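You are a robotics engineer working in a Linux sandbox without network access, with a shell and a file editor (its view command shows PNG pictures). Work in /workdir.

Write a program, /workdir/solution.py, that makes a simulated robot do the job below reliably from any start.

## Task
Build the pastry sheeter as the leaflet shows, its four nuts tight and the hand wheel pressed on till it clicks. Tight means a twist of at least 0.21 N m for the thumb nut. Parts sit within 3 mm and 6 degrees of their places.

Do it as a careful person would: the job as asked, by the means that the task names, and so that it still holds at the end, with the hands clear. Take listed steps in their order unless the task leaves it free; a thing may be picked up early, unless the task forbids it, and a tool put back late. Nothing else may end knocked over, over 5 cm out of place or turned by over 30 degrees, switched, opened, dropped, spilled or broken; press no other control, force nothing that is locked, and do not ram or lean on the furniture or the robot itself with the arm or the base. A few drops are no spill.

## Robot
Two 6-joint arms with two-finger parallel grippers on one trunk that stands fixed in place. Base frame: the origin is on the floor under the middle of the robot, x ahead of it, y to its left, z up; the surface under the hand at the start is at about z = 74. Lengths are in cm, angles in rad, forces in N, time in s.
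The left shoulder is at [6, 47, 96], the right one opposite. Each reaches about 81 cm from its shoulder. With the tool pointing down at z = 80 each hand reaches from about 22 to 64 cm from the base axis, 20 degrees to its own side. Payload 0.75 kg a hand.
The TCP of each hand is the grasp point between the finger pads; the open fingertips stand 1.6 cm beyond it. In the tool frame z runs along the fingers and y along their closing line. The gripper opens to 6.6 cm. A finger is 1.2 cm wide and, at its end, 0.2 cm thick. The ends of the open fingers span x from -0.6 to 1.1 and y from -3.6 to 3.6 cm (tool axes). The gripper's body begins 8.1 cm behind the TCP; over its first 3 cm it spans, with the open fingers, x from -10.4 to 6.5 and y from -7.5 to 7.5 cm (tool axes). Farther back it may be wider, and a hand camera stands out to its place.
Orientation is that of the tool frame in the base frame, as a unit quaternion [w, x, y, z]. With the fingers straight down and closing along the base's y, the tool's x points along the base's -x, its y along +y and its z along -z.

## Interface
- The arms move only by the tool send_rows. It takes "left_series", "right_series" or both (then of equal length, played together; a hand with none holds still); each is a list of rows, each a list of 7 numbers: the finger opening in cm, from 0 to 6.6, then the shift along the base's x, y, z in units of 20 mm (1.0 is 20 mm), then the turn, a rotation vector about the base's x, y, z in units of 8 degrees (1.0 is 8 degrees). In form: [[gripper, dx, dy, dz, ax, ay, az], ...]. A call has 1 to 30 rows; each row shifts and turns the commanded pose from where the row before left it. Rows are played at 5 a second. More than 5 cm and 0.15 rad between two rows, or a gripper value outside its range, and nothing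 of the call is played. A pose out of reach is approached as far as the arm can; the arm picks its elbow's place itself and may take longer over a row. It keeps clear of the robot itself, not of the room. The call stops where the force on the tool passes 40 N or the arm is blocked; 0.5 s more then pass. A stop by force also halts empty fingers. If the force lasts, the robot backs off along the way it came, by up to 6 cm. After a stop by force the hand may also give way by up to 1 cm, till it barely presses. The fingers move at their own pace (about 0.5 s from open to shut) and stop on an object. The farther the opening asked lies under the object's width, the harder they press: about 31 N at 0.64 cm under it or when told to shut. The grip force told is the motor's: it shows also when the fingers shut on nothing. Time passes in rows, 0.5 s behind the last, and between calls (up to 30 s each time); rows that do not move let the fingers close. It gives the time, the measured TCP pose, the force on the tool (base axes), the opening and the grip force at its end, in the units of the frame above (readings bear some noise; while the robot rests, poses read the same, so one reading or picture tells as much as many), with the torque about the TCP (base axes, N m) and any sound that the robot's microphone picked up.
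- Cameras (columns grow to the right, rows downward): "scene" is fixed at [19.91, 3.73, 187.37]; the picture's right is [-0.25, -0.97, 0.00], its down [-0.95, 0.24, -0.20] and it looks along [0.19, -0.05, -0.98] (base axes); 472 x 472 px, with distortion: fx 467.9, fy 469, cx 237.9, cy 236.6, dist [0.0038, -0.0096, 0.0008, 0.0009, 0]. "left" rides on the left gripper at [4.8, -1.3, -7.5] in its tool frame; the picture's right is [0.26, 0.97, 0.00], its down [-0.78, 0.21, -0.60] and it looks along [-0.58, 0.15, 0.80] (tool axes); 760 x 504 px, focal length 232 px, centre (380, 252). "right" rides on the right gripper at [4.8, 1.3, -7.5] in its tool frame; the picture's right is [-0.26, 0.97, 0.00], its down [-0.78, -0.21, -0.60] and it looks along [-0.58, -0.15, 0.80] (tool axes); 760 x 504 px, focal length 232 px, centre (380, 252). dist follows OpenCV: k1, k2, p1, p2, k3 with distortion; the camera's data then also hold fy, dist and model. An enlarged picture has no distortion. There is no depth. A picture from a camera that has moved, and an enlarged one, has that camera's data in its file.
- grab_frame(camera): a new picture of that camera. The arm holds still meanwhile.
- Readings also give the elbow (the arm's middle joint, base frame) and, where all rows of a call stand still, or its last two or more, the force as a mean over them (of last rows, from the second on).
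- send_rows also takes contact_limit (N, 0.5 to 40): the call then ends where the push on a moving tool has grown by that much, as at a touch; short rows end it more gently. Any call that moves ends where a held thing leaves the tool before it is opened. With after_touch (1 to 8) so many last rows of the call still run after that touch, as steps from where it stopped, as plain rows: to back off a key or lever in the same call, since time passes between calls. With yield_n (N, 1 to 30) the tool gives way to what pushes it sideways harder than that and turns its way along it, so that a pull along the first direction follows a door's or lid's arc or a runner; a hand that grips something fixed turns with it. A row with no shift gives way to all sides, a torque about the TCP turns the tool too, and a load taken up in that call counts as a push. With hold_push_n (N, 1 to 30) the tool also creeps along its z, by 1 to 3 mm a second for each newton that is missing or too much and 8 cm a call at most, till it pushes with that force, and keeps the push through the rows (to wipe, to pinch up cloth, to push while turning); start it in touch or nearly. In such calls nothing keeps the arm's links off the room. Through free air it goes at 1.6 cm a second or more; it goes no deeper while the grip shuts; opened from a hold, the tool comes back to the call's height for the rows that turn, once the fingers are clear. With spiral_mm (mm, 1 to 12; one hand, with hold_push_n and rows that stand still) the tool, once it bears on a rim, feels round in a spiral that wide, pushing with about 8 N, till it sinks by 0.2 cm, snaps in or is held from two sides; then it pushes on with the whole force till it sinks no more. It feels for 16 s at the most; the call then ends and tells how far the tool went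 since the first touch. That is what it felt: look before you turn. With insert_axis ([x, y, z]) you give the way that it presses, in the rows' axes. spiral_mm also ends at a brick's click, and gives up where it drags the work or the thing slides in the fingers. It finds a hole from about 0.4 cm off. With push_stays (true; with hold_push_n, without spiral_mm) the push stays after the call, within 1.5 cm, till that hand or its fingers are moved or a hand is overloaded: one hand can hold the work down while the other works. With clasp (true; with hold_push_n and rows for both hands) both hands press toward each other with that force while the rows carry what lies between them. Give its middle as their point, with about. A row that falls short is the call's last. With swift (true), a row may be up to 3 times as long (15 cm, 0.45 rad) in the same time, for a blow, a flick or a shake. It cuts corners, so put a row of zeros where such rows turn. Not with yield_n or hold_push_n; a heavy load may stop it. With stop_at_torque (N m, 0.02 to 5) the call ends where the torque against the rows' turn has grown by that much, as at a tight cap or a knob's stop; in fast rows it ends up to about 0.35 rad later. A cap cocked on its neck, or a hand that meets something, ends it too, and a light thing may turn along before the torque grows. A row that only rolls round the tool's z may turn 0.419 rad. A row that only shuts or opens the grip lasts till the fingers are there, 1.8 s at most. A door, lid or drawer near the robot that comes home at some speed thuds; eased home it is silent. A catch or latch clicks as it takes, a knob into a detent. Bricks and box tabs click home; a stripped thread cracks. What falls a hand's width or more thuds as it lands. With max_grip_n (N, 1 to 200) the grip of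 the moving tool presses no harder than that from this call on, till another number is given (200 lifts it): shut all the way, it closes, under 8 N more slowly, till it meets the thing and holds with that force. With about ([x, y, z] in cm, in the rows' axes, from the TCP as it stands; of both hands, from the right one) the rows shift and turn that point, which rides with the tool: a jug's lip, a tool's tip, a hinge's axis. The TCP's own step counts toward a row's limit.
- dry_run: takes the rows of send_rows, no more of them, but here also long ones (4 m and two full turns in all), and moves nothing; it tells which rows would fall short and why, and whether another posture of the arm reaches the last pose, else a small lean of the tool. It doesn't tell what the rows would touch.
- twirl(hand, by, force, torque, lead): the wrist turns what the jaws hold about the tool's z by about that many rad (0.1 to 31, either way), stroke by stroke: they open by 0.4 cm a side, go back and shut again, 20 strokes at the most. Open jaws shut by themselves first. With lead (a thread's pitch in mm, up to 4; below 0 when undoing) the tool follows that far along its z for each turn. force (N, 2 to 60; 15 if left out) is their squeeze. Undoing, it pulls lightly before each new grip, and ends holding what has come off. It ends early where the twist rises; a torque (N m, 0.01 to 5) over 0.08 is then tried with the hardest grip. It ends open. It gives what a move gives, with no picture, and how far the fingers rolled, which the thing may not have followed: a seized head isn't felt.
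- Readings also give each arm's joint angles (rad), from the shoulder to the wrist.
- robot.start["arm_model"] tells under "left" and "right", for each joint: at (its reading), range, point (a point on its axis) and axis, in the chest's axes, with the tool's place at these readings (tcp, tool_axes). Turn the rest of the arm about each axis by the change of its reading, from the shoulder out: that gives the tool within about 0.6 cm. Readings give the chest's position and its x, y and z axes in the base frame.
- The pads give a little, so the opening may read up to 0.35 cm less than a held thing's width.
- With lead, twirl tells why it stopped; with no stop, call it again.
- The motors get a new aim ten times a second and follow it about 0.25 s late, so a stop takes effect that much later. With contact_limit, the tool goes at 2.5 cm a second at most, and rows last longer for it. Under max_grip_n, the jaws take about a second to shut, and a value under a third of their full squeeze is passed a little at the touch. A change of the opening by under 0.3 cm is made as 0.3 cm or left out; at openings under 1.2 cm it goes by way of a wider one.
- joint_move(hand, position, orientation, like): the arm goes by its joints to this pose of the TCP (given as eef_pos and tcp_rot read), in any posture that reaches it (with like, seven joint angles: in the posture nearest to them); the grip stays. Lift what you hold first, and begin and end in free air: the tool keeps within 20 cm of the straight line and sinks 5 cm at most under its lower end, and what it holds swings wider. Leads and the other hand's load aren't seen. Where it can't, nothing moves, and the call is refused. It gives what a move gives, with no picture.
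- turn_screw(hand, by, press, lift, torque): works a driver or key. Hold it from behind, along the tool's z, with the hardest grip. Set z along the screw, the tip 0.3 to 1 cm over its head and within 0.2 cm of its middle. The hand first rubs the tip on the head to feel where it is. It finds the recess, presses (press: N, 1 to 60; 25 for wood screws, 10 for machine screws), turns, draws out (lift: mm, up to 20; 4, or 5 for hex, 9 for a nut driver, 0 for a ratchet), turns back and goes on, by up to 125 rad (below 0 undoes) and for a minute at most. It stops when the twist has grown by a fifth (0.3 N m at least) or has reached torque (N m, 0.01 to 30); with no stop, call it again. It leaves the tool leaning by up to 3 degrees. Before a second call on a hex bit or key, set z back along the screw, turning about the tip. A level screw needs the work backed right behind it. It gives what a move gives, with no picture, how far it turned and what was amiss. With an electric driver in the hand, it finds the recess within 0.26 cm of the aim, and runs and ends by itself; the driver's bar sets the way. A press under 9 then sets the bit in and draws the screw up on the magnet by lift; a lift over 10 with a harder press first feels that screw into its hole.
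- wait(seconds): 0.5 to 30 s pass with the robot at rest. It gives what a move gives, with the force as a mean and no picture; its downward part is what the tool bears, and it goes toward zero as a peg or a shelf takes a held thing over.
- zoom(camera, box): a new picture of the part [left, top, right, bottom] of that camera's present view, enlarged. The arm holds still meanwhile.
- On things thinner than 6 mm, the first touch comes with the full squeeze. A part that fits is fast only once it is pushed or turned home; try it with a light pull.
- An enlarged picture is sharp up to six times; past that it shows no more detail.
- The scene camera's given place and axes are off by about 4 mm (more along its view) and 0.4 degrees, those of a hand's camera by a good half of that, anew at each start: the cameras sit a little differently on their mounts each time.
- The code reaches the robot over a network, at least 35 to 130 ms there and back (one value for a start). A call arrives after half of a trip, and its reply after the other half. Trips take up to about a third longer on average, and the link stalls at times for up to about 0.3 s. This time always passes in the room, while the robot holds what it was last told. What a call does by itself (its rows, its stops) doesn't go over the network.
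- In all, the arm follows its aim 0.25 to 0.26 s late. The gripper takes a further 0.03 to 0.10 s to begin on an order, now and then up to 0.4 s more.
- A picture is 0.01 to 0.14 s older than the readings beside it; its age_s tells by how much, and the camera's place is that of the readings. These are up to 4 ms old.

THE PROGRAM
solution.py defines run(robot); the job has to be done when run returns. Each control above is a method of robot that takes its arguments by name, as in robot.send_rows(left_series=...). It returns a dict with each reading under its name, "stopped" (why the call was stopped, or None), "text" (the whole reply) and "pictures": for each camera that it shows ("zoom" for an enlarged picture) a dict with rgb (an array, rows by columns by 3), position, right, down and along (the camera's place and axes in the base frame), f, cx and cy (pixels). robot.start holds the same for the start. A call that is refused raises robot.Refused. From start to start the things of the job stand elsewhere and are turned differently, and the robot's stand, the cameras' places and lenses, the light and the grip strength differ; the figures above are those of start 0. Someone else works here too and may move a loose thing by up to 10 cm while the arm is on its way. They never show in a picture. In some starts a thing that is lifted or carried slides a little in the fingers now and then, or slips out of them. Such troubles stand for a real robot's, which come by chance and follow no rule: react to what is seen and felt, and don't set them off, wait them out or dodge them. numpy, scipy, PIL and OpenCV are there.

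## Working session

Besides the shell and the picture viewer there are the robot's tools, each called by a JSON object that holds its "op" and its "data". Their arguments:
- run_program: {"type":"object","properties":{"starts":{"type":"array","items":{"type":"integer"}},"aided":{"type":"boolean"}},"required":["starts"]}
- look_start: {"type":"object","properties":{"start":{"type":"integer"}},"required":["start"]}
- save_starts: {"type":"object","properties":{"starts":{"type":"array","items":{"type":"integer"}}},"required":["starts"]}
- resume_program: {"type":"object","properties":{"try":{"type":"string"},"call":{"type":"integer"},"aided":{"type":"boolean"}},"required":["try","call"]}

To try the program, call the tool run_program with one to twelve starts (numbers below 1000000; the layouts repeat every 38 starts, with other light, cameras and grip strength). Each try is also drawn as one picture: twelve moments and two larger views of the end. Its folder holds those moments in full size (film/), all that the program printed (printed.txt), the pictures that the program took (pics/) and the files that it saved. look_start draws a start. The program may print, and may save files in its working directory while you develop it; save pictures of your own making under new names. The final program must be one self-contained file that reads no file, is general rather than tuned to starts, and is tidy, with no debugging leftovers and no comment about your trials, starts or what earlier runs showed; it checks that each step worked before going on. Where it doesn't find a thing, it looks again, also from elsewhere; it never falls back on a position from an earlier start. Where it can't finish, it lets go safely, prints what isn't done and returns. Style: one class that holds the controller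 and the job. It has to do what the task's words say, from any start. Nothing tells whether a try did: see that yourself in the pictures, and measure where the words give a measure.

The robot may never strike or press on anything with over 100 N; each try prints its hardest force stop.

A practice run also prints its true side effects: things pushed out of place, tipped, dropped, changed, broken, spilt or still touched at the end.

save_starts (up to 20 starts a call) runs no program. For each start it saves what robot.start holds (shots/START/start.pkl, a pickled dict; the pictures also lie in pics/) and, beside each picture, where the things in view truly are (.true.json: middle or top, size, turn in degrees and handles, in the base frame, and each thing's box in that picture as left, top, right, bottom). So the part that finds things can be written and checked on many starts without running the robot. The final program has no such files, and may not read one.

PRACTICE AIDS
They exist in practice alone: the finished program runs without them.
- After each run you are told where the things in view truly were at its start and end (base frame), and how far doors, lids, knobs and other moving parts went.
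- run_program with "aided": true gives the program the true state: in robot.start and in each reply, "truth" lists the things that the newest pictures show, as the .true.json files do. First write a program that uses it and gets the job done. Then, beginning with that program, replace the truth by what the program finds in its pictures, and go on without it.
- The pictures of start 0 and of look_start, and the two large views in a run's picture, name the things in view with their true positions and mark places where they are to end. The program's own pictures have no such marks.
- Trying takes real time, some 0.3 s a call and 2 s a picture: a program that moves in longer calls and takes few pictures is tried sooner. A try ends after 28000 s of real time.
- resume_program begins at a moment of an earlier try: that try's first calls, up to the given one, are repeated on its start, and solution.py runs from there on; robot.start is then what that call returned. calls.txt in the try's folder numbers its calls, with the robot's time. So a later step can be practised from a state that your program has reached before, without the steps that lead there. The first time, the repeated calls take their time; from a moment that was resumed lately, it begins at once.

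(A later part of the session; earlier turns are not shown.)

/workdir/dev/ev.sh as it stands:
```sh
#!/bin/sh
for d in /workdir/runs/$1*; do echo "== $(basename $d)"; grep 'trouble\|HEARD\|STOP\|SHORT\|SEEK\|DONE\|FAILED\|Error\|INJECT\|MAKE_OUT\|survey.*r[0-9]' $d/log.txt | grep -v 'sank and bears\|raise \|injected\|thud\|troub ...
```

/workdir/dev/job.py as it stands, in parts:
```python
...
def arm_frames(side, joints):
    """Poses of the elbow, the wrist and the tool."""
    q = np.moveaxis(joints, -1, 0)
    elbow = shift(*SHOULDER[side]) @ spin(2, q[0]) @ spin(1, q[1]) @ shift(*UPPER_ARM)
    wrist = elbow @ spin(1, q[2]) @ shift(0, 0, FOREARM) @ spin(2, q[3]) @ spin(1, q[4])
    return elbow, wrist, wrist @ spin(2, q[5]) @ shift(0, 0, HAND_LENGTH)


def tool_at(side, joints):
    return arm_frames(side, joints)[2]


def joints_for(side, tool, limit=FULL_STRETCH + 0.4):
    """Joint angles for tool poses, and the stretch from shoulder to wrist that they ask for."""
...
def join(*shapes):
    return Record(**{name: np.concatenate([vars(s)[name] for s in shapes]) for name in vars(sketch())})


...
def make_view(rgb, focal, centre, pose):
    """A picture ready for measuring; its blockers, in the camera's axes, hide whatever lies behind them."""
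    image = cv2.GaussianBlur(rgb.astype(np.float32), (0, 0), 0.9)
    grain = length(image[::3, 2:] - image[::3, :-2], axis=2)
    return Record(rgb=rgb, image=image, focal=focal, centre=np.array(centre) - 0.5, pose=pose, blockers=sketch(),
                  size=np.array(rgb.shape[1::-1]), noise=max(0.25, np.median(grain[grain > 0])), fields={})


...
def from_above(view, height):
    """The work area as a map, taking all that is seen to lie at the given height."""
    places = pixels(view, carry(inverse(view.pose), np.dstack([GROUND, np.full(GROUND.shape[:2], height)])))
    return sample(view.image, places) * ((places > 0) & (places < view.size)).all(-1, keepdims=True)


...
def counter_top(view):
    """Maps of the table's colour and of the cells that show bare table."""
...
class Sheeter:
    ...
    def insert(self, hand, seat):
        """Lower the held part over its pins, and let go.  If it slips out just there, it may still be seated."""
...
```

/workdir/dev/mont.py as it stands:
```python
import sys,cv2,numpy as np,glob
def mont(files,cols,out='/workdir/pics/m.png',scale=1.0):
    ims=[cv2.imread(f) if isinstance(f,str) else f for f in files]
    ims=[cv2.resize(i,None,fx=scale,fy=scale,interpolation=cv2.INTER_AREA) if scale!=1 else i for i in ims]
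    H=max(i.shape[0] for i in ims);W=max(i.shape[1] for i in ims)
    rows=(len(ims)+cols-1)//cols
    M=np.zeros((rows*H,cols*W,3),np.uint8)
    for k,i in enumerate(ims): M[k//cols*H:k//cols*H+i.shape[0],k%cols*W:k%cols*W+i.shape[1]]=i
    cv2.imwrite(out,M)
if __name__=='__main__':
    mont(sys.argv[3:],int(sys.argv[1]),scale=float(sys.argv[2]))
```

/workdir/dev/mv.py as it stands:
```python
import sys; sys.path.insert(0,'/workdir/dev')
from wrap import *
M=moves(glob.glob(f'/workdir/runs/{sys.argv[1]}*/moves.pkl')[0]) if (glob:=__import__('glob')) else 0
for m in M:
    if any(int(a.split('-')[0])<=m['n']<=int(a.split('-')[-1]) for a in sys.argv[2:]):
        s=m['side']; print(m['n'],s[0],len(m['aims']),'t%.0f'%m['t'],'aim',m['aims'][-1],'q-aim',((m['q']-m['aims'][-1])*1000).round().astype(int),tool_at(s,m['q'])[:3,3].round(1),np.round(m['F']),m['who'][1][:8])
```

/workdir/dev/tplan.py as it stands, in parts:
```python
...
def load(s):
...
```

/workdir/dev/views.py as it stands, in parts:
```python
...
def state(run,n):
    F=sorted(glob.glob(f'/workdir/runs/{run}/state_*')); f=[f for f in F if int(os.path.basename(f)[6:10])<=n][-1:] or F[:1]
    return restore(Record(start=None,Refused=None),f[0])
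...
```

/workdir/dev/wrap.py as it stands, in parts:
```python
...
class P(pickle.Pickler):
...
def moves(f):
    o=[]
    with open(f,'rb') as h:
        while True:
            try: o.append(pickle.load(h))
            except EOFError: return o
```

```bash
cd /workdir; chmod +x dev/*.sh; dev/ev.sh 037 100 45
```

```text
== 037_start1
183 SEEK [ -3.1 -1. -13.7] [ 0.3 -0.3 0.2]
207 m9 INJECT dough guide [48. 3. 15.] base [-15. 1. 15.]
223 m9 survey dogu(48,5)r90
228 MAKE_OUT dough gui r3 sc 0.80 n 125 at [48. 4.8 74.5] up 92/89 1s
290 m12 INJECT black block [ 33. -32. 15.] base [ 20. -14. 15.]
306 m12 survey blbl(35,-33)r180
311 MAKE_OUT black blo r3 sc 0.41 n 192 at [ 34.8 -33. 73.8] up 1/90 2s
STOP 318 row 4 (right hand): the held thing left the tool
331 m13 survey blbl(34,-34)r180
337 MAKE_OUT black blo r3 sc 0.61 n 181 at [ 34.5 -33. 73.8] up 0/90 2s
STOP 346 row 5 (right hand): the held thing left the tool
359 m14 survey blbl(32,-33)r180
365 MAKE_OUT black blo r3 sc 0.52 n 182 at [ 31.9 -33.3 73.8] up 3/91 2s
386 MAKE_OUT black blo r3 sc 0.39 n 132 at [41.8 -0.8 76. ] up 79/81 2s
STOP 393 row 4 (left hand): the held thing left the tool
406 m16 survey blbl(37,2)r90
411 MAKE_OUT black blo r3 sc 0.48 n 204 at [35.8 -1.6 75.4] up 90/96 2s
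STOP 499 row 3 (right hand): the force on the tool passed its limit at 40 N (the readings are from
STOP 500 row 8 (right hand): the force on the tool passed its limit at 40 N (the readings are from
STOP 501 row 8 (right hand): the force on the tool passed its limit at 40 N (the readings are from
STOP 504 row 4 (right hand): the force on the tool passed its limit at 40 N (the readings are from
STOP 507 row 3 (right hand): the force on the tool passed its limit at 40 N (the readings are from
STOP 508 row 9 (right hand): the force on the tool passed its limit at 40 N (the readings are from
STOP 509 row 5 (right hand): the force on the tool passed its limit at 40 N (the readings are from
STOP 510 row 7 (right hand): the force on the tool passed its limit at 40 N (the readings are from
STOP 511 row 6 (right hand): the force on the tool passed its limit at 40 N (the readings are from
STOP 512 row 7 (right hand): the force on the tool passed its limit at 40 N (the readings are from
512 m20 FAILED seat long-axle roller RuntimeError(RuntimeError('stopped in row 7 (right hand): the f
RuntimeError: stopped in row 7 (right hand): the force on the tool passed its limit at 40 N (the rea
512 m20 FAILED cpu 236
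== 037_start15
133 SEEK [ 0.2 -0.5 -13.2] [ 0.1 -0.3 0.2]
180 m6 INJECT dough guide [40. 5. 13.] base [-6. -6. 13.]
198 m7 INJECT black block [ 27. -19. 18.] base [ 17. -20. 18.]
213 m7 survey blbl(24,-46)r90
218 MAKE_OUT black blo r3 sc 0.31 n 145 at [ 22.6 -47.2 77.4] up 174/90 2s
trouble: the black block is not where it was
229 m8 survey blbl(28,-46)r90
233 MAKE_OUT black blo r3 sc 0.34 n 164 at [ 28.2 -51. 78.5] up 117/104 2s
238 MAKE_OUT black blo r3 sc 0.34 n 172 at [ 29.7 -48.4 74.2] up 85/88 2s
trouble: the black block was not between the fingers
261 m9 survey blbl(28,-46)r90
266 MAKE_OUT black blo r3 sc 0.34 n 164 at [ 28.3 -51.1 78.2] up 115/104 2s
trouble: the black block is out of reach
280 m10 survey blbl(28,-46)r90
285 MAKE_OUT black blo r3 sc 0.34 n 169 at [ 28.6 -51.1 78.6] up 130/105 2s
trouble: the black block is out of reach
299 m11 survey blbl(28,-59)r90
304 MAKE_OUT black blo r3 sc 0.44 n 129 at [ 28.9 -60.5 75. ] up 10/81 2s
trouble: the black block is out of reach
315 m12 survey blbl(28,-46)r90
319 MAKE_OUT black blo r3 sc 0.34 n 164 at [ 28.2 -51. 78.4] up 118/104 2s
trouble: the black block is out of reach
333 m13 survey blbl(28,-46)r90
338 MAKE_OUT black blo r3 sc 0.34 n 143 at [ 26. -51.5 76.3] up 95/94 2s
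343 MAKE_OUT black blo r3 sc 0.39 n 146 at [ 29.2 -46.4 73.9] up 4/89 2s
trouble: the black block is not where it was
356 m14 survey blbl(24,-59)r90
361 MAKE_OUT black blo r3 sc 0.40 n 109 at [ 27.9 -60.1 79.8] up 176/92 2s
STOP 366 row 3 (right hand): the force on the tool passed its limit at 45 N (the readings are from
== 037_start16
trouble: the dough guide was not between the fingers
90 m3 survey dogu(67,5)r0
109 m4 INJECT dough bed [53. 8. 16.] base [-0. 5. 16.]
trouble: the dough guide is out of reach
187 m6 survey dogu(67,5)r0
trouble: the dough guide is out of reach
199 m6 survey dogu(67,5)r0
trouble: the dough guide is out of reach
211 m7 survey dogu(74,10)?1r0
trouble: the dough guide is out of reach
223 m7 survey dogu(67,5)?3r0
228 MAKE_OUT dough gui r9 sc 0.79 n 150 at [67.5 5. 73.8] up 1/90 4s
trouble: the dough guide is out of reach
240 m8 survey dogu(74,10)?4r0
244 MAKE_OUT dough gui r9 sc 0.81 n 153 at [67.4 5. 73.9] up 1/90 4s
trouble: the dough guide is out of reach
256 m8 survey dogu(74,10)?4r0
260 MAKE_OUT dough gui r9 sc 0.80 n 153 at [67.4 5. 73.9] up 1/90 4s
trouble: the dough guide is out of reach
272 m9 survey dogu(74,10)?4r0
276 MAKE_OUT dough gui r9 sc 0.80 n 153 at [67.3 5.1 73.9] up 1/90 4s
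trouble: the dough guide is out of reach
288 m9 survey dogu(59,-56)?3r0
292 MAKE_OUT dough gui r9 sc 0.32 n 121 at [ 51. -52.6 75.1] up 88/93 4s
295 MAKE_OUT dough gui r9 sc 0.78 n 151 at [67.4 5.1 73.8] up 0/90 4s
trouble: the dough guide is out of reach
307 m10 survey dogu(74,10)?4r0
311 MAKE_OUT dough gui r9 sc 0.80 n 153 at [67.3 5.1 73.9] up 1/90 4s
trouble: the dough guide is out of reach
311 m10 FAILED seat dough guide RuntimeError(RuntimeError('the dough guide is out of reach'))
313 MAKE_OUT dough gui r9 sc 0.78 n 151 at [67.4 5.1 73.8] up 1/90 4s
trouble: the dough guide is out of reach
325 m11 survey dogu(74,10)?4r0
329 MAKE_OUT dough gui r9 sc 0.80 n 153 at [67.4 5. 73.9] up 1/90 4s
trouble: the dough guide is out of reach
341 m12 survey dogu(74,10)?4r0
345 MAKE_OUT dough gui r9 sc 0.82 n 153 at [67.4 5. 73.9] up 1/90 4s
trouble: the dough guide is out of reach
357 m12 survey dogu(74,10)?4r0
361 MAKE_OUT dough gui r9 sc 0.82 n 153 at [67.4 5. 73.8] up 0/90 4s
trouble: the dough guide is out of reach
373 m13 survey dogu(59,-56)?3r0
377 MAKE_OUT dough gui r9 sc 0.33 n 130 at [ 51. -52.5 75.5] up 87/88 4s
380 MAKE_OUT dough gui r9 sc 0.78 n 151 at [67.4 5.1 73.7] up 1/90 4s
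trouble: the dough guide is out of reach
== 037_start17
70 m3 INJECT dough bed [45. 6. 18.] base [ 4. 3. 18.]
85 m3 survey dobe(31,-44)?2r0
89 MAKE_OUT dough bed r3 sc 0.49 n 254 at [ 34.6 -44.5 74.3] up 2/90 1s
91 MAKE_OUT dough bed r3 sc 0.48 n 253 at [ 35.5 -47.3 72.6] up 4/90 1s
93 MAKE_OUT dough bed r3 sc 0.47 n 241 at [ 35. -46.9 73.1] up 6/90 1s
trouble: the dough bed is out of reach
104 m4 survey dobe(31,-44)?1r0
108 MAKE_OUT dough bed r3 sc 0.48 n 254 at [ 34.3 -44.5 74.5] up 8/89 1s
110 MAKE_OUT dough bed r3 sc 0.48 n 247 at [ 35.7 -47.3 72.6] up 3/91 1s
112 MAKE_OUT dough bed r3 sc 0.48 n 243 at [ 36.8 -47. 72.8] up 3/90 1s
trouble: the dough bed is out of reach
123 m4 survey dobe(31,-44)?1r0
127 MAKE_OUT dough bed r3 sc 0.49 n 254 at [ 34.5 -44.5 74.3] up 4/89 1s
129 MAKE_OUT dough bed r3 sc 0.49 n 247 at [ 36.8 -47.2 72.9] up 2/90 1s
trouble: the dough bed is out of reach
140 m5 survey dobe(31,-44)?1r0
144 MAKE_OUT dough bed r3 sc 0.48 n 254 at [ 34.5 -44.5 74.3] up 2/90 1s
146 MAKE_OUT dough bed r3 sc 0.47 n 253 at [ 34.1 -44.5 74.1] up 10/90 1s
trouble: the dough bed is out of reach
157 m6 survey dobe(31,-44)?2r0
161 MAKE_OUT dough bed r3 sc 0.49 n 254 at [ 34.6 -44.5 74.3] up 3/90 1s
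163 MAKE_OUT dough bed r3 sc 0.48 n 249 at [ 36.8 -47.2 72.9] up 2/90 1s
trouble: the dough bed is out of reach
174 m6 survey dobe(31,-44)?1r0
178 MAKE_OUT dough bed r3 sc 0.47 n 254 at [ 34.3 -44.5 74.6] up 7/89 1s
180 MAKE_OUT dough bed r3 sc 0.48 n 254 at [ 34.7 -44.5 74.2] up 10/90 1s
trouble: the dough bed is out of reach
191 m7 survey dobe(31,-44)?1r0
195 MAKE_OUT dough bed r3 sc 0.47 n 254 at [ 34.3 -44.5 74.5] up 8/89 1s
197 MAKE_OUT dough bed r3 sc 0.49 n 248 at [ 35.5 -47.2 72.8] up 0/90 1s
trouble: the dough bed is out of reach
208 m8 survey dobe(31,-44)?1r0
212 MAKE_OUT dough bed r3 sc 0.48 n 254 at [ 34.5 -44.5 74.3] up 4/90 1s
214 MAKE_OUT dough bed r3 sc 0.47 n 253 at [ 34.1 -44.5 74.1] up 11/90 1s
trouble: the dough bed is out of reach
225 m8 survey dobe(22,40)?1r0
trouble: the dough bed is out of reach
227 m8 FAILED seat dough bed RuntimeError(RuntimeError('the dough bed is out of reach'))
RuntimeError: the dough bed is out of reach
227 m8 FAILED cpu 135
```

```bash
cd /workdir; export OMP_NUM_THREADS=1 OPENBLAS_NUM_THREADS=1; cat runs/037_start15/printed.txt | tail -3; ls runs/037_start15/film | tail -4; python3 - <<'E'
import sys; sys.path.insert(0,'/workdir/dev')
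from views import *
from mont import mont
ims=[]
for r,n in (('037_start15',213),('037_start17',85)):
    v=make_view(*pickle.load(open(f'runs/{r}/scene_{n:04d}.pkl','rb')))
    im=from_above(v,TABLE).clip(0,255).astype(np.uint8)[:,:,::-1].copy(); s=state(r,n)
    c,_=cv2.findContours(counter_top(v)[1].astype(np.uint8),cv2.RETR_LIST,cv2.CHAIN_APPROX_NONE); cv2.drawContours(im,c,-1,(255,0,255),1)
    ims.append(im[::-1,::-1])
ims.append(cv2.resize(cv2.imread('runs/037_start15/ov/0361_make_out.jpg'),(467,310)))
ims.append(cv2.resize(cv2.imread('runs/037_start17/ov/0089_make_out.jpg'),(467,310)))
mont(ims,2)
E
```

```text
08_445s.png
09_528s.png
10_618s.png
11_652s.png
```

View /workdir/pics/m.png

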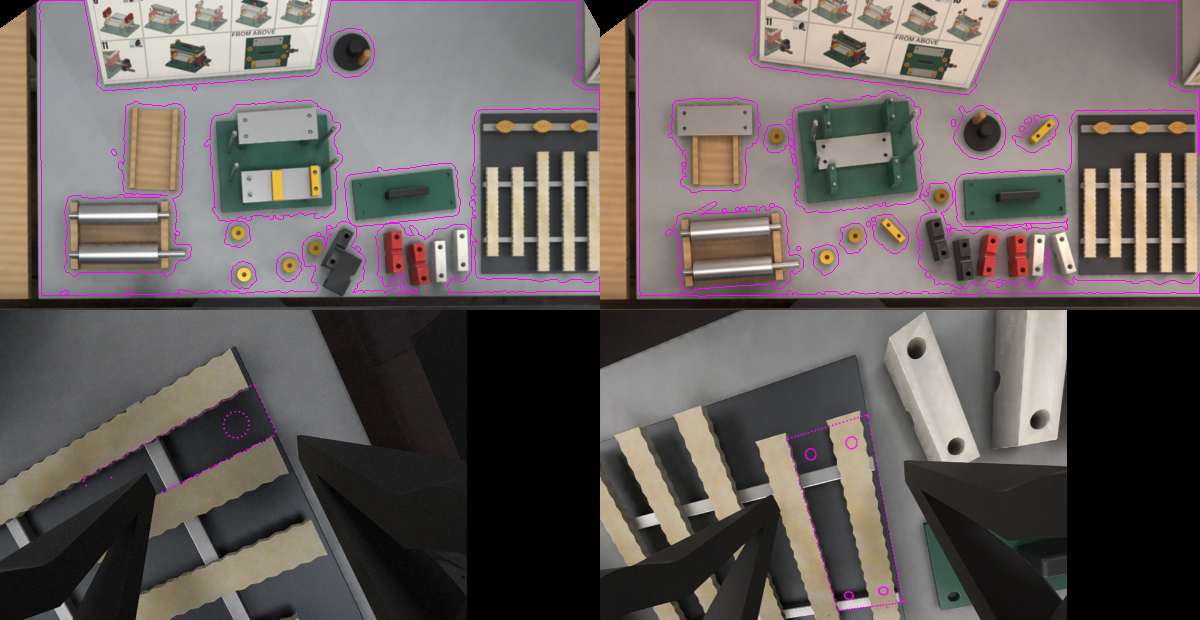

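```bash
cd /workdir; export OMP_NUM_THREADS=1 OPENBLAS_NUM_THREADS=1; awk '/plan long/{f=1} f' runs/037_start1/log.txt | head -14 | cut -c1-110; python3 dev/mv.py 037_start1 498-504 | cut -c1-200; grep -A6 "180 m6 INJ" runs/037_start15/log.txt | cut -c1-110;  grep -B12 "guide was not between" runs/037_start16/log.txt | cut -c1-110;  dev/ev.sh 037_start16 100 100 | tail -n +59
```

```text
485 m19 plan long-axle roller 3s cost 9.4 right +0.0/-30 
    491 sight long-axle sc 0.58 n 220 mm[-3.2 -0.9  1.2] deg[-0.   0.7 -0.1]
    492 slide [-1.4  0.4  0.3] F[2. 4. 6.] d56.1
    493 sight long-axle sc 0.58 n 216 mm[0.2 0.  0.2] deg[-0.   0.2 -0. ]
    494 settle 1 mm[ 0.  -0.3  0.5] deg[ 0.2 -0.  -0.1]
    495 slide [-0.3 -0.7 -3.5] F[-2. -7.  5.] d56.0
    495 settle 0 mm[ 0.2 -0.1 -1.7] deg[ 0.3 -0.4  0.2]
    496 shut 3.93
    497 slide [ -2.   -6.2 -29.5] F[ 11.  23. -25.] d56.1
    498 feel long-axle sc 0.60 n 158 mm[-0.2 -0.6 -0.7] deg[-0.   2.  -0.1]
498 m19 plan long-axle roller 0s cost 5.5 right +0.1/-28 
   STOP 499 send_rows stopped in row 3 (right hand): the force on the tool passed its limit at 40 N (the readi
trouble: stopped in row 3 (right hand): the force on the tool passed its limit at 40 N (the readings are from 
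499 m19 RECOVER [5.36, 3.93]
498 r 13 t739 aim [0.77 0.88 1.02 0.32 1.68 0.62] q-aim [ 1 12  3 -5  2 -5] [ 35.4 -10.2  83.1] [-19. -17.   2.] follow
500 r 4 t743 aim [0.78 0.92 1.05 0.3  1.62 0.61] q-aim [-6  6  3  4  2 -1] [ 35.2 -10.1  80.6] [5. 4. 3.] follow
502 r 2 t744 aim [0.78 0.93 1.03 0.3  1.62 0.62] q-aim [-4  3 16  3  0 -6] [ 35.2 -10.1  80.2] [-16. -18.   4.] follow
503 r 3 t745 aim [0.78 0.96 1.03 0.3  1.59 0.61] q-aim [ 0  6 10 -1  4  4] [35.2 -9.9 78.6] [-15. -17.   6.] follow
504 r 2 t746 aim [0.77 0.96 1.05 0.31 1.58 0.6 ] q-aim [ 5  3  0 -2  1  1] [35.1 -9.9 78.2] [5. 5. 4.] follow
180 m6 INJECT dough guide [40.  5. 13.] base [-6. -6. 13.]
    182 shut 0.00
    186 check_seated dough gui sc 0.44 n 111 mm[ 0.  -0.2 -3. ] deg[-0.1  0.6  0.3]
186 m6 plan black block 1s cost 5.1 right +0.0/+10 
    189 sight black blo sc 0.58 n 225 mm[ 3.7 -4.   0. ] deg[-0.1 -0.1 -0.7]
    190 slide [ 1.7 -0.2  0.2] F[3. 1. 6.] d37.7
    191 sight black blo sc 0.57 n 225 mm[ 0.4 -0.5 -0. ] deg[-0.1 -0.1  0.1]
50 m2 calib base [47.67  7.42] yaw -90.2 misfit [0.8 2.1 0.6 0.3 0.5 1.  0.5 0.3 0.4 1.1] scene [ 0.25 -0.28]
    left [-1.34  0.69 -0.87  3.41 -1.35 -1.17] mm[-1.1  1.5  4. ] deg[ 0.2 -0.1 -0.1]
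    right [ 0.21  0.42 -0.72 -0.49 -1.18 -0.95] mm[ 1.9 -1.1  3.9] deg[-0.3  0.1  0.1]
60 m2 survey brpl(45,-20) dobe(53,31) dobe(61,29) loro(32,37)?0 shro(39,37)?0 hawh(69,-24) rebl(31,-25) rebl(3
60 m2 plan dough guide 1s cost 22.5 left -0.0/+39~ via [52. 49. 74.] table
    63 sight dough gui sc 0.73 n 150 mm[-0.1  1.1 -2.1] deg[ 0. -0. -0.]
    64 slide [-0.7 -0.4 -1.3] F[-21.  16.   5.] d58.1
    65 sight dough gui sc 0.64 n 150 mm[ 0.1 -0.1 -0.1] deg[-0.2  0.1  0.1]
    70 settle 5 mm[-8.2 -3.3 -3.2] deg[ 0.5 -0.8 -0.2]
    71 slide [-0.7  1.  -2.6] F[-0. -0.  3.] d58.2
    75 settle 4 mm[1.4 0.5 1.2] deg[-0.3  0.3  0.1]
    76 shut 0.00
trouble: the dough guide was not between the fingers
trouble: the dough guide is out of reach
459 m16 survey dogu(74,10)?4r0
463 MAKE_OUT dough gui r9 sc 0.79 n 153 at [67.3 5.1 73.9] up 1/90 4s
trouble: the dough guide is out of reach
463 m16 FAILED seat dough guide RuntimeError(RuntimeError('the dough guide is out of reach'))
478 m17 INJECT black block [32. -8. 18.] base [ 16. -15. 18.]
494 m17 survey blbl(33,-10)r0 dogu(74,10)?4r0
499 MAKE_OUT black blo r3 sc 0.58 n 183 at [33.4 -9.9 74. ] up 0/90 2s
572 SEEK [ -2. 1.9 -56.4] [-0.7 -1. -0.2]
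594 m21 INJECT long-axle roller [33. 38. 21.] base [-31. -15. 21.]
610 m21 survey loro(31,38)r0
615 MAKE_OUT long-axle r3 sc 0.45 n 173 at [31.8 38.2 77. ] up 1/91 2s
704 m24 INJECT red block [48. 16. 17.] base [-9. -0. 17.]
714 MAKE_OUT red block r3 sc 0.67 n 172 at [48.1 14.3 82.4] up 91/90 2s
740 MAKE_OUT red block r3 sc 0.56 n 134 at [28.4 -2. 77.7] up 90/131 2s
trouble: the red block does not get to its place
811 MAKE_OUT short-axl r3 sc 0.38 n 175 at [39.4 37.2 77.4] up 3/93 2s
826 m27 INJECT short-axle roller [48. 7. 21.] base [-0. -0. 21.]
935 SEEK [ -1.3 1.2 -29.9] [-0.6 -0.6 -0.2]
958 m32 INJECT bridge plate [ 48. -11. 20.] base [18. 1. 20.]
974 m32 survey brpl(53,-14)r0
979 MAKE_OUT bridge pl r3 sc 0.57 n 228 at [ 52.9 -13.8 73.9] up 1/91 1s
1042 m34 INJECT hand wheel [ 64. -20. 10.] base [27. 16. 10.]
1058 m34 survey hawh(63,-20)r0
1064 MAKE_OUT hand whee r3 sc 0.40 n 277 at [ 63.3 -20.2 73.9] up 1/91 3s
HEARD 1110 heard: snap
1110 SEEK [ 0.1 25.2 -2.2] [-0.8 0.6 -1.4]
STOP 1160 row 4 (right hand): the held thing left the tool
1173 m40 survey thnu(34,-2)r0
1178 MAKE_OUT thumb nut r3 sc 0.74 n 76 at [34.4 -1.9 74. ] up 1/91 2s
1243 m42 INJECT thumb nut [42. 23. 11.] base [-15. -6. 11.]
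1259 m42 survey thnu(42,23)r0
1265 MAKE_OUT thumb nut r3 sc 0.55 n 88 at [41.9 22.8 73.9] up 1/91 2s
1287 m43 DONE cpu 404
```

```bash
cd /workdir; export OMP_NUM_THREADS=1 OPENBLAS_NUM_THREADS=1; awk '/INJECT black/{f=1} f' runs/037_start1/log.txt | grep "plan\|sight \|shut\|feel\|STOP" | head -32 | cut -c1-90; cd runs/037_start1; python3 ../../dev/mont.py 4 0.45 ov/0311_make_out.jpg ov/0311_sight.jpg ov/0337_make_out.jpg ov/0386_make_out.jpg ov/0411_make_out.jpg $(ls ../037_start16/ov/00[67]*_sight.jpg | tail -1) ../037_start15/ov/018*check*.jpg
```

```text
    292 shut 0.00
308 m12 plan black block 3s None
    311 sight black blo sc 0.75 n 175 mm[-1.9  3.5  2.2] deg[-1.2  0.1 -0.3]
    313 sight black blo sc 0.70 n 185 mm[ 0.8 -0.3  1.2] deg[0.6 0.6 0.1]
    317 shut 1.96
   STOP 318 send_rows stopped in row 4 (right hand): the held thing left the tool; the com
333 m13 plan black block 3s None
    337 sight black blo sc 0.74 n 165 mm[-2.3  6.1  1.6] deg[-0.3 -0.  -0.6]
    339 sight black blo sc 0.67 n 210 mm[0.1 0.3 0.2] deg[0.6 0.  0.1]
    343 shut 1.96
    345 feel black blo sc 0.77 n 132 mm[-0.1 -0.5 -0.2] deg[-0.5 -0.2 -1.2]
345 m14 plan black block 1s None
   STOP 346 send_rows stopped in row 5 (right hand): the held thing left the tool; the com
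361 m14 plan black block 2s None
    365 sight black blo sc 0.71 n 166 mm[-2.6  0.7  1.9] deg[ 3.2 -0.3  7.2]
    367 sight black blo sc 0.63 n 166 mm[ 0.2 -0.2  0.2] deg[ 2.1  0.7 -0.1]
    371 shut 1.92
    373 feel black blo sc 0.74 n 153 mm[ 0.4 -4.8 -1.1] deg[  0.5  -2.8 -13.6]
373 m15 plan black block 1s None
    377 feel black blo sc 0.77 n 136 mm[ 0.1 -0.   0.5] deg[ 0.   0.7 -0.1]
381 m15 plan black block 2s cost 14.9 left +3.2/-50~ via [30.  0. 86.] +0.0/-0
    386 sight black blo sc 0.76 n 151 mm[-3.1  1.2  1.7] deg[ 0.3  1.3 -2.3]
    388 sight black blo sc 0.73 n 158 mm[-1.6  1.5  0.8] deg[ 0.   1.4 -1.9]
    392 shut 1.99
   STOP 393 send_rows stopped in row 4 (left hand): the held thing left the tool; the comm
408 m16 plan black block 2s cost 15.0 left -3.0/+90~ via [38. 10. 86.] +0.0/+0
    411 sight black blo sc 0.69 n 140 mm[  1.7 -12.4  -0.5] deg[-7.1  0.   0. ]
    413 sight black blo sc 0.67 n 138 mm[-0.   0.1 -0.2] deg[-0.2  0.  -0. ]
    418 shut 4.16
    420 feel black blo sc 0.58 n 107 mm[-0.4 -0.3 -0.2] deg[ 0.1  0.2 -0.3]
420 m16 plan black block 2s cost 11.8 left -3.0/+90~ via [38. 10. 86.] +0.0/+0
    423 feel black blo sc 0.64 n 107 mm[ 0.1  0.1 -0.1] deg[ 0.  -0.2 -0.2]
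```

View /workdir/pics/m.png

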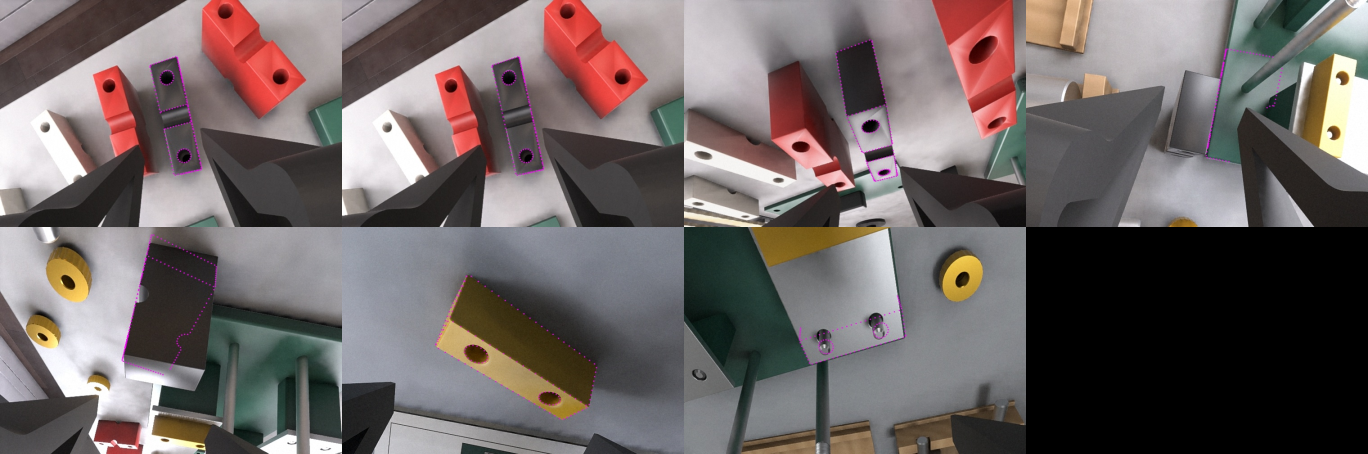

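```bash
cd /workdir; export OMP_NUM_THREADS=1 OPENBLAS_NUM_THREADS=1; cat dev/mv.py | head -5; python3 - <<'E'
import sys; sys.path.insert(0,'/workdir/dev')
from views import *
from mont import mont
for r,a,b in (('037_start1',496,512),('037_start16',66,76)):
  for m in moves(f'runs/{r}/moves.pkl'):
    if a<=m['n']<=b: print(m['n'],m['side'][0],len(m['aims']),tool_at(m['side'],m['aims'][-1])[:3,3].round(1),tool_at(m['side'],m['q'])[:3,3].round(1),m['q'].round(2),'d%.1f'%joints_for(m['side'],tool_at(m['side'],m['q']))[1],np.round(m['F']),m['who'][2])
f=sorted(glob.glob('runs/037_start1/film/*'))[-1]
mont([cv2.resize(cv2.imread(x),None,fx=s,fy=s) for x,s in (('runs/037_start1/ov/0498_feel.jpg',.7),(f,.7))],2)
E
```

```text
import sys; sys.path.insert(0,'/workdir/dev')
from wrap import *
M=moves(glob.glob(f'/workdir/runs/{sys.argv[1]}*/moves.pkl')[0]) if (glob:=__import__('glob')) else 0
for m in M:
    if any(int(a.split('-')[0])<=m['n']<=int(a.split('-')[-1]) for a in sys.argv[2:]):
496 r 2 [30.3 14.9 78.9] [30.4 14.6 78.2] [1.16 1.01 0.97 0.2  0.64 2.44] d56.1 [-1. -6.  5.] set_jaws
497 r 5 [31.  15.8 86.4] [30.3 14.  78.2] [1.16 1.   0.96 0.18 0.69 2.46] d56.2 [ 11.  23. -25.] slide
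499 r 11 [ 30.1  13.4 100.8] [30.  13.6 78.3] [1.16 1.   0.95 0.17 0.73 2.46] d56.3 [ 3.  8. -0.] travel
500 r 8 [30.5 14.7 87.4] [29.9 13.4 79.2] [1.16 1.   0.91 0.16 0.82 2.48] d56.8 [ 4. 10.  0.] slide
501 r 8 [30.4 14.4 88.3] [30.  13.4 81. ] [1.16 1.   0.84 0.14 0.92 2.5 ] d57.5 [ 3.  9. -0.] slide
502 r 8 [30.5 14.2 90.1] [30.2 13.4 83.1] [1.16 1.   0.76 0.13 1.02 2.52] d58.2 [ 12.  28. -22.] slide
504 r 4 [30.2 13.3 92.5] [29.9 12.8 84.2] [1.16 1.   0.71 0.12 1.12 2.53] d58.6 [ 4. 10. -1.] travel
505 r 9 [30.1 13.4 93.3] [30.3 13.4 89.3] [1.16 1.   0.54 0.11 1.26 2.55] d59.7 [  1.   4. -14.] slide
507 r 28 [ 10.4 -23.8 101.7] [30.  13.2 89. ] [1.16 1.   0.55 0.11 1.27 2.52] d59.6 [-14. -30.  -8.] travel
508 r 10 [29.7 12.5 97.3] [30.  12.8 90. ] [1.16 1.   0.51 0.11 1.33 2.53] d59.8 [2. 7. 2.] slide
509 r 10 [29.5 11.8 98.2] [29.8 12.3 88.5] [1.16 1.   0.56 0.11 1.31 2.53] d59.6 [ 5. 13. -0.] slide
510 r 9 [29.5 11.7 96.7] [29.8 12.5 90.6] [1.16 1.   0.49 0.11 1.36 2.54] d59.9 [ 4. 11. -0.] slide
511 r 11 [29.3 11.4 98.6] [29.8 12.2 90. ] [1.16 1.   0.51 0.1  1.36 2.54] d59.9 [ 5. 11.  1.] slide
512 r 11 [29.3 11.2 98.1] [29.7 11.9 89.1] [1.16 1.   0.53 0.1  1.36 2.54] d59.7 [ 6. 13.  1.] slide
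66 l 2 [63.7  6.7 79.3] [63.5  7.1 78.6] [-0.62  1.11  0.78  0.1   0.6  -0.41] d58.0 [ 4. -2.  4.] slide
67 l 2 [63.6  6.7 79.1] [63.2  7.3 77.9] [-0.62  1.12  0.78  0.1   0.62 -0.42] d58.0 [-21.  17.   4.] slide
68 l 3 [64.3  6.4 82.5] [63.5  7.  78.4] [-0.62  1.12  0.78  0.1   0.61 -0.42] d58.1 [ 26. -19.  -9.] slide
69 l 4 [63.3  7.1 78.5] [63.1  7.4 77.5] [-0.62  1.12  0.79  0.11  0.62 -0.42] d57.9 [ 5. -3.  3.] slide
70 l 4 [64.3  6.3 82.5] [63.7  6.7 78.9] [-0.62  1.12  0.75  0.09  0.62 -0.41] d58.3 [ 15. -10.  -6.] slide
71 l 5 [63.5  7.1 77.1] [63.3  7.3 76.4] [-0.62  1.15  0.78  0.11  0.58 -0.43] d58.0 [-0. -0.  3.] slide
72 l 2 [63.7  6.9 77.1] [63.2  7.2 76. ] [-0.62  1.16  0.77  0.11  0.59 -0.43] d58.1 [-13.   9.   5.] slide
73 l 2 [63.9  7.  77.3] [63.6  7.2 76.2] [-0.62  1.16  0.76  0.1   0.58 -0.41] d58.2 [-18.  12.   7.] slide
74 l 3 [64.   6.5 79.7] [63.1  7.5 75.9] [-0.62  1.15  0.79  0.11  0.58 -0.41] d57.9 [ 26. -18.  -9.] slide
75 l 3 [63.6  6.8 77.1] [63.3  7.2 76. ] [-0.63  1.16  0.76  0.11  0.6  -0.42] d58.2 [-20.  15.   5.] slide
76 l 2 [63.6  6.8 77. ] [63.3  7.2 76. ] [-0.63  1.16  0.76  0.11  0.6  -0.42] d58.2 [-10.   7.   5.] set_jaws
```

View /workdir/pics/m.png

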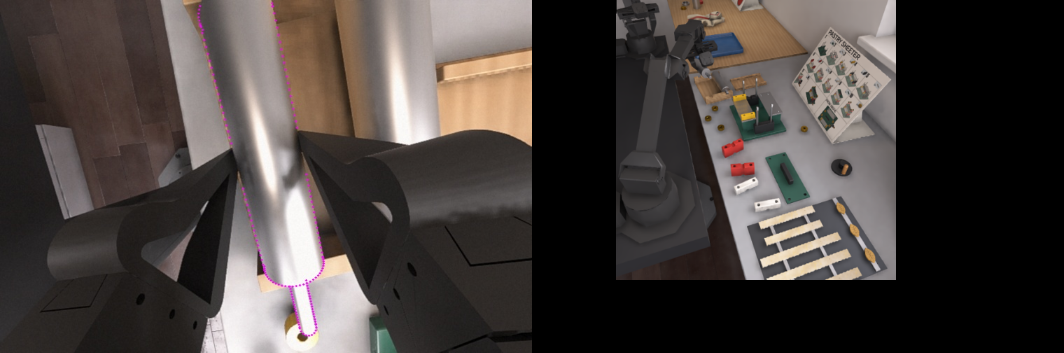

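```bash
cd /workdir; export OMP_NUM_THREADS=1 OPENBLAS_NUM_THREADS=1; cat > dev/fric.py <<'E'
import sys; sys.path.insert(0,'/workdir/dev')
from views import *
def feats(m):
    q=m['q']; S=SHOULDER[m['side']]; P=[p[:3,3] for p in arm_frames(m['side'],q)]; u=np.array([np.cos(q[0]),np.sin(q[0]),0]); ax=np.cross(UP,u)
    r=[(p-S)@u for p in P]; F=np.array(m['F']); T=np.array(m['T'])
    return r,ax@(np.cross((P[2]-S)/100,F)+T),ax@(np.cross((P[2]-P[0])/100,F)+T)
if __name__=='__main__':
  for d in sorted(glob.glob('/workdir/runs/03[67]*')+glob.glob('/workdir/runs/023*')):
    M=moves(d+'/moves.pkl')
    for side in SHOULDER:
        R=[]
        for m in M:
            if m['side']!=side: continue
            r,t1,t2=feats(m); A=m['aims']; mom=.3*r[0]+.25*r[1]+.09*r[2]
            R.append((mom,r[2],t1,1000*(m['q'][1]-A[-1][1]),m['q'][1]-m['q0'][1],(m['held'] or '')[-6:] in('roller',),m['held'] is None))
        R=np.array(R,float); up=(R[:,4]<-.01)&(R[:,6]>0)&(R[:,2]>0); dn=(R[:,4]>.01)&(R[:,6]>0)
        if up.sum()<5: continue
        a=np.polyfit(R[up,0],R[up,2],1); b=np.polyfit(R[dn,0],R[dn,2],1); l=np.polyfit(R[up,0],R[up,3],1); l2=np.polyfit(R[dn,0],R[dn,3],1)
        ro=R[(R[:,5]>0)&(R[:,4]<-.002)]; ro=ro[np.argsort(-ro[:,2])[:2]]
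        print(d[-9:],side[0],'tau@30 up %.1f dn %.1f lag@30 up %.0f dn %.0f @15 up %.0f dn %.0f'%(np.polyval(a,30),np.polyval(b,30),np.polyval(l,30),np.polyval(l2,30),np.polyval(l,15),np.polyval(l2,15)),'roller',' '.join('r%.0f t%.1f(+%.1f) lag+%.0f'%(x[1],x[2],x[2]-np.polyval(a,x[0]),x[3]-np.polyval(l,x[0])) for x in ro))
E
python3 dev/fric.py
```

```text
3_start14 l tau@30 up 5.0 dn -0.3 lag@30 up 51 dn 18 @15 up 32 dn -7 roller r56 t5.8(+1.9) lag+15 r31 t4.7(+3.5) lag+12
3_start14 r tau@30 up 4.5 dn -1.5 lag@30 up 56 dn 8 @15 up 34 dn 0 roller 
3_start15 l tau@30 up 5.1 dn 0.0 lag@30 up 47 dn 31 @15 up 46 dn -43 roller 
3_start15 r tau@30 up 5.5 dn 3.5 lag@30 up 65 dn 26 @15 up 33 dn -9 roller 
3_start19 l tau@30 up 5.8 dn 0.0 lag@30 up 59 dn 17 @15 up 13 dn -15 roller r35 t5.3(+4.6) lag+22 r35 t4.8(+5.0) lag+32
3_start19 r tau@30 up 5.7 dn -0.3 lag@30 up 7 dn 6 @15 up 61 dn -15 roller 
36_start0 l tau@30 up 5.4 dn 2.1 lag@30 up 51 dn 17 @15 up 34 dn -6 roller r34 t5.0(+3.0) lag+12 r35 t4.6(+3.2) lag+11
36_start0 r tau@30 up 3.9 dn 1.3 lag@30 up -6 dn 8 @15 up 113 dn -1 roller 
36_start5 l tau@30 up 4.5 dn 1.1 lag@30 up 50 dn 8 @15 up 31 dn 2 roller 
36_start5 r tau@30 up 5.9 dn -0.4 lag@30 up 63 dn 5 @15 up 34 dn 4 roller 
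36_start7 l tau@30 up 4.2 dn 1.3 lag@30 up 36 dn 12 @15 up 38 dn -6 roller r39 t6.2(+2.8) lag+14 r39 t5.7(+2.3) lag+6
36_start7 r tau@30 up 5.5 dn 1.2 lag@30 up 46 dn 10 @15 up 32 dn -6 roller 
36_start8 l tau@30 up 5.9 dn -0.2 lag@30 up 50 dn 10 @15 up 32 dn -2 roller r30 t5.1(+4.5) lag+4 r36 t4.9(+3.4) lag+9
36_start8 r tau@30 up 5.1 dn -1.1 lag@30 up 54 dn 7 @15 up 32 dn -0 roller 
37_start1 l tau@30 up 4.2 dn 1.7 lag@30 up 57 dn 17 @15 up 27 dn -11 roller 
37_start1 r tau@30 up 4.6 dn -0.5 lag@30 up 54 dn 8 @15 up 30 dn -1 roller r66 t11.3(+6.9) lag+59
7_start15 l tau@30 up 5.5 dn -1.6 lag@30 up 57 dn 3 @15 up 33 dn 2 roller 
7_start15 r tau@30 up 4.2 dn -2.0 lag@30 up 54 dn 4 @15 up 33 dn -2 roller 
7_start16 l tau@30 up 5.2 dn 0.1 lag@30 up 53 dn 10 @15 up 33 dn -2 roller r57 t7.3(+2.8) lag+12 r34 t4.8(+2.4) lag+7
7_start16 r tau@30 up 5.3 dn -0.6 lag@30 up 53 dn 8 @15 up 36 dn 1 roller 
7_start17 l tau@30 up 4.1 dn -3.2 lag@30 up 59 dn 10 @15 up 36 dn -0 roller 
7_start17 r tau@30 up 3.3 dn -2.4 lag@30 up 55 dn 11 @15 up 34 dn 0 roller 
```

```bash
cd /workdir; export OMP_NUM_THREADS=1 OPENBLAS_NUM_THREADS=1; python3 - <<'E'
import sys; sys.path.insert(0,'/workdir/dev')
from fric import *
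for d in sorted(glob.glob('/workdir/runs/03[67]*')+glob.glob('/workdir/runs/023*')):
    M=moves(d+'/moves.pkl'); k=0
    for m in M:
        r,t1,t2=feats(m); lag=1000*(m['q']-m['aims'][-1])
        if (lag[1]>72 and lag[1]<190 or t1>7) and k<7:
            k+=1; print(d[-9:],m['n'],m['side'][0],(m['held'] or '-')[:6],'r%.0f/%.0f/%.0f'%tuple(r),'t %.1f %.1f'%(t1,t2),'lag',lag[[1,2,4]].round(),'moved',(1000*(m['q']-m['q0']))[1:3].round(),'|F| %.0f'%length(m['F']),m['who'][3])
E
```

```text
3_start14 292 l long-a r25/54/56 t 7.6 3.9 lag [63.  7.  5.] moved [  2. -20.] |F| 14 settle
3_start19 143 r - r0/30/23 t -0.1 -0.3 lag [ 190. -299.  438.] moved [0. 0.] |F| 1 mount
3_start19 155 r - r-2/28/23 t 0.1 -4.1 lag [ 133. -230.  334.] moved [-570.    2.] |F| 14 overview
3_start19 165 r - r23/53/56 t 2.1 6.2 lag [ 132. -383.  492.] moved [ 891. -883.] |F| 24 measure_base
3_start19 179 r - r-3/27/24 t -0.2 -4.5 lag [  95. -160.  234.] moved [-640.   96.] |F| 14 overview
3_start19 189 r - r23/53/57 t 0.8 3.7 lag [ 135. -368.  415.] moved [ 932. -938.] |F| 15 measure_base
3_start19 191 r - r23/53/57 t 2.1 6.3 lag [ 138. -372.  415.] moved [ 2. -4.] |F| 25 mount
3_start19 192 r - r19/45/42 t 0.1 -5.2 lag [  92. -219.  301.] moved [-158.  643.] |F| 19 mount
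36_start0 368 l short- r24/53/60 t 7.9 4.8 lag [63. 10.  3.] moved [ -1. -14.] |F| 14 settle
36_start0 1024 l - r27/56/56 t 8.7 10.6 lag [33. -6. 13.] moved [ 10. -20.] |F| 37 screw
36_start0 1138 l - r27/56/56 t 2.6 0.4 lag [ 77. -60.  43.] moved [   5. -145.] |F| 8 recover
36_start7 301 l long-a r20/42/34 t 0.4 0.7 lag [ 126.   34. -105.] moved [-3.  0.] |F| 2 recover
36_start7 1027 r - r27/57/57 t 10.0 10.5 lag [31.  3.  1.] moved [ 2. -3.] |F| 34 screw
36_start7 1029 r - r27/57/57 t 8.3 10.0 lag [31.  2.  3.] moved [ 2. -3.] |F| 35 screw
36_start7 1388 l hand w r25/43/52 t 7.1 -1.3 lag [ 42.  -3. -10.] moved [-6.  3.] |F| 28 press_on
36_start8 287 l long-a r25/54/60 t 7.4 4.9 lag [61. 12. 11.] moved [ -2. -14.] |F| 11 settle
36_start8 289 l long-a r25/54/60 t 7.4 5.0 lag [64.  5.  7.] moved [ -0. -32.] |F| 13 settle
37_start1 497 r long-a r28/56/66 t 11.3 1.3 lag [111.  21.  -8.] moved [-6. -5.] |F| 36 slide
37_start1 500 r long-a r28/57/65 t -1.5 -2.7 lag [129.  -8.   3.] moved [ -1. -43.] |F| 11 slide
37_start1 501 r long-a r28/57/65 t -0.9 -1.9 lag [125. -27.  18.] moved [  0. -71.] |F| 9 slide
37_start1 502 r long-a r28/58/65 t 10.1 0.5 lag [116. -19.  11.] moved [  0. -81.] |F| 37 slide
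37_start1 504 r long-a r28/58/64 t -0.3 -1.8 lag [148. -37.   8.] moved [  0. -48.] |F| 11 park
37_start1 505 r long-a r28/58/65 t 8.4 4.0 lag [ 91. -58.  29.] moved [   0. -167.] |F| 15 slide
37_start1 508 r long-a r28/58/64 t -1.1 -1.5 lag [132. -31. -11.] moved [  0. -38.] |F| 8 slide
7_start16 632 l long-a r26/55/57 t 7.3 4.1 lag [60. 15. -4.] moved [ -3. -11.] |F| 13 slide
7_start16 988 r bridge r27/56/57 t 7.2 4.1 lag [62. 13.  1.] moved [-45. -14.] |F| 13 slide
7_start16 1011 l bridge r28/56/64 t 7.2 4.2 lag [66.  2. 12.] moved [-50.  -2.] |F| 11 slide
7_start16 1013 l bridge r25/55/64 t 7.3 4.1 lag [67.  5.  4.] moved [-182. -235.] |F| 12 line_up
7_start16 1111 r hand w r27/48/57 t 7.6 -0.1 lag [48. -5. -6.] moved [-5.  6.] |F| 26 slide
```

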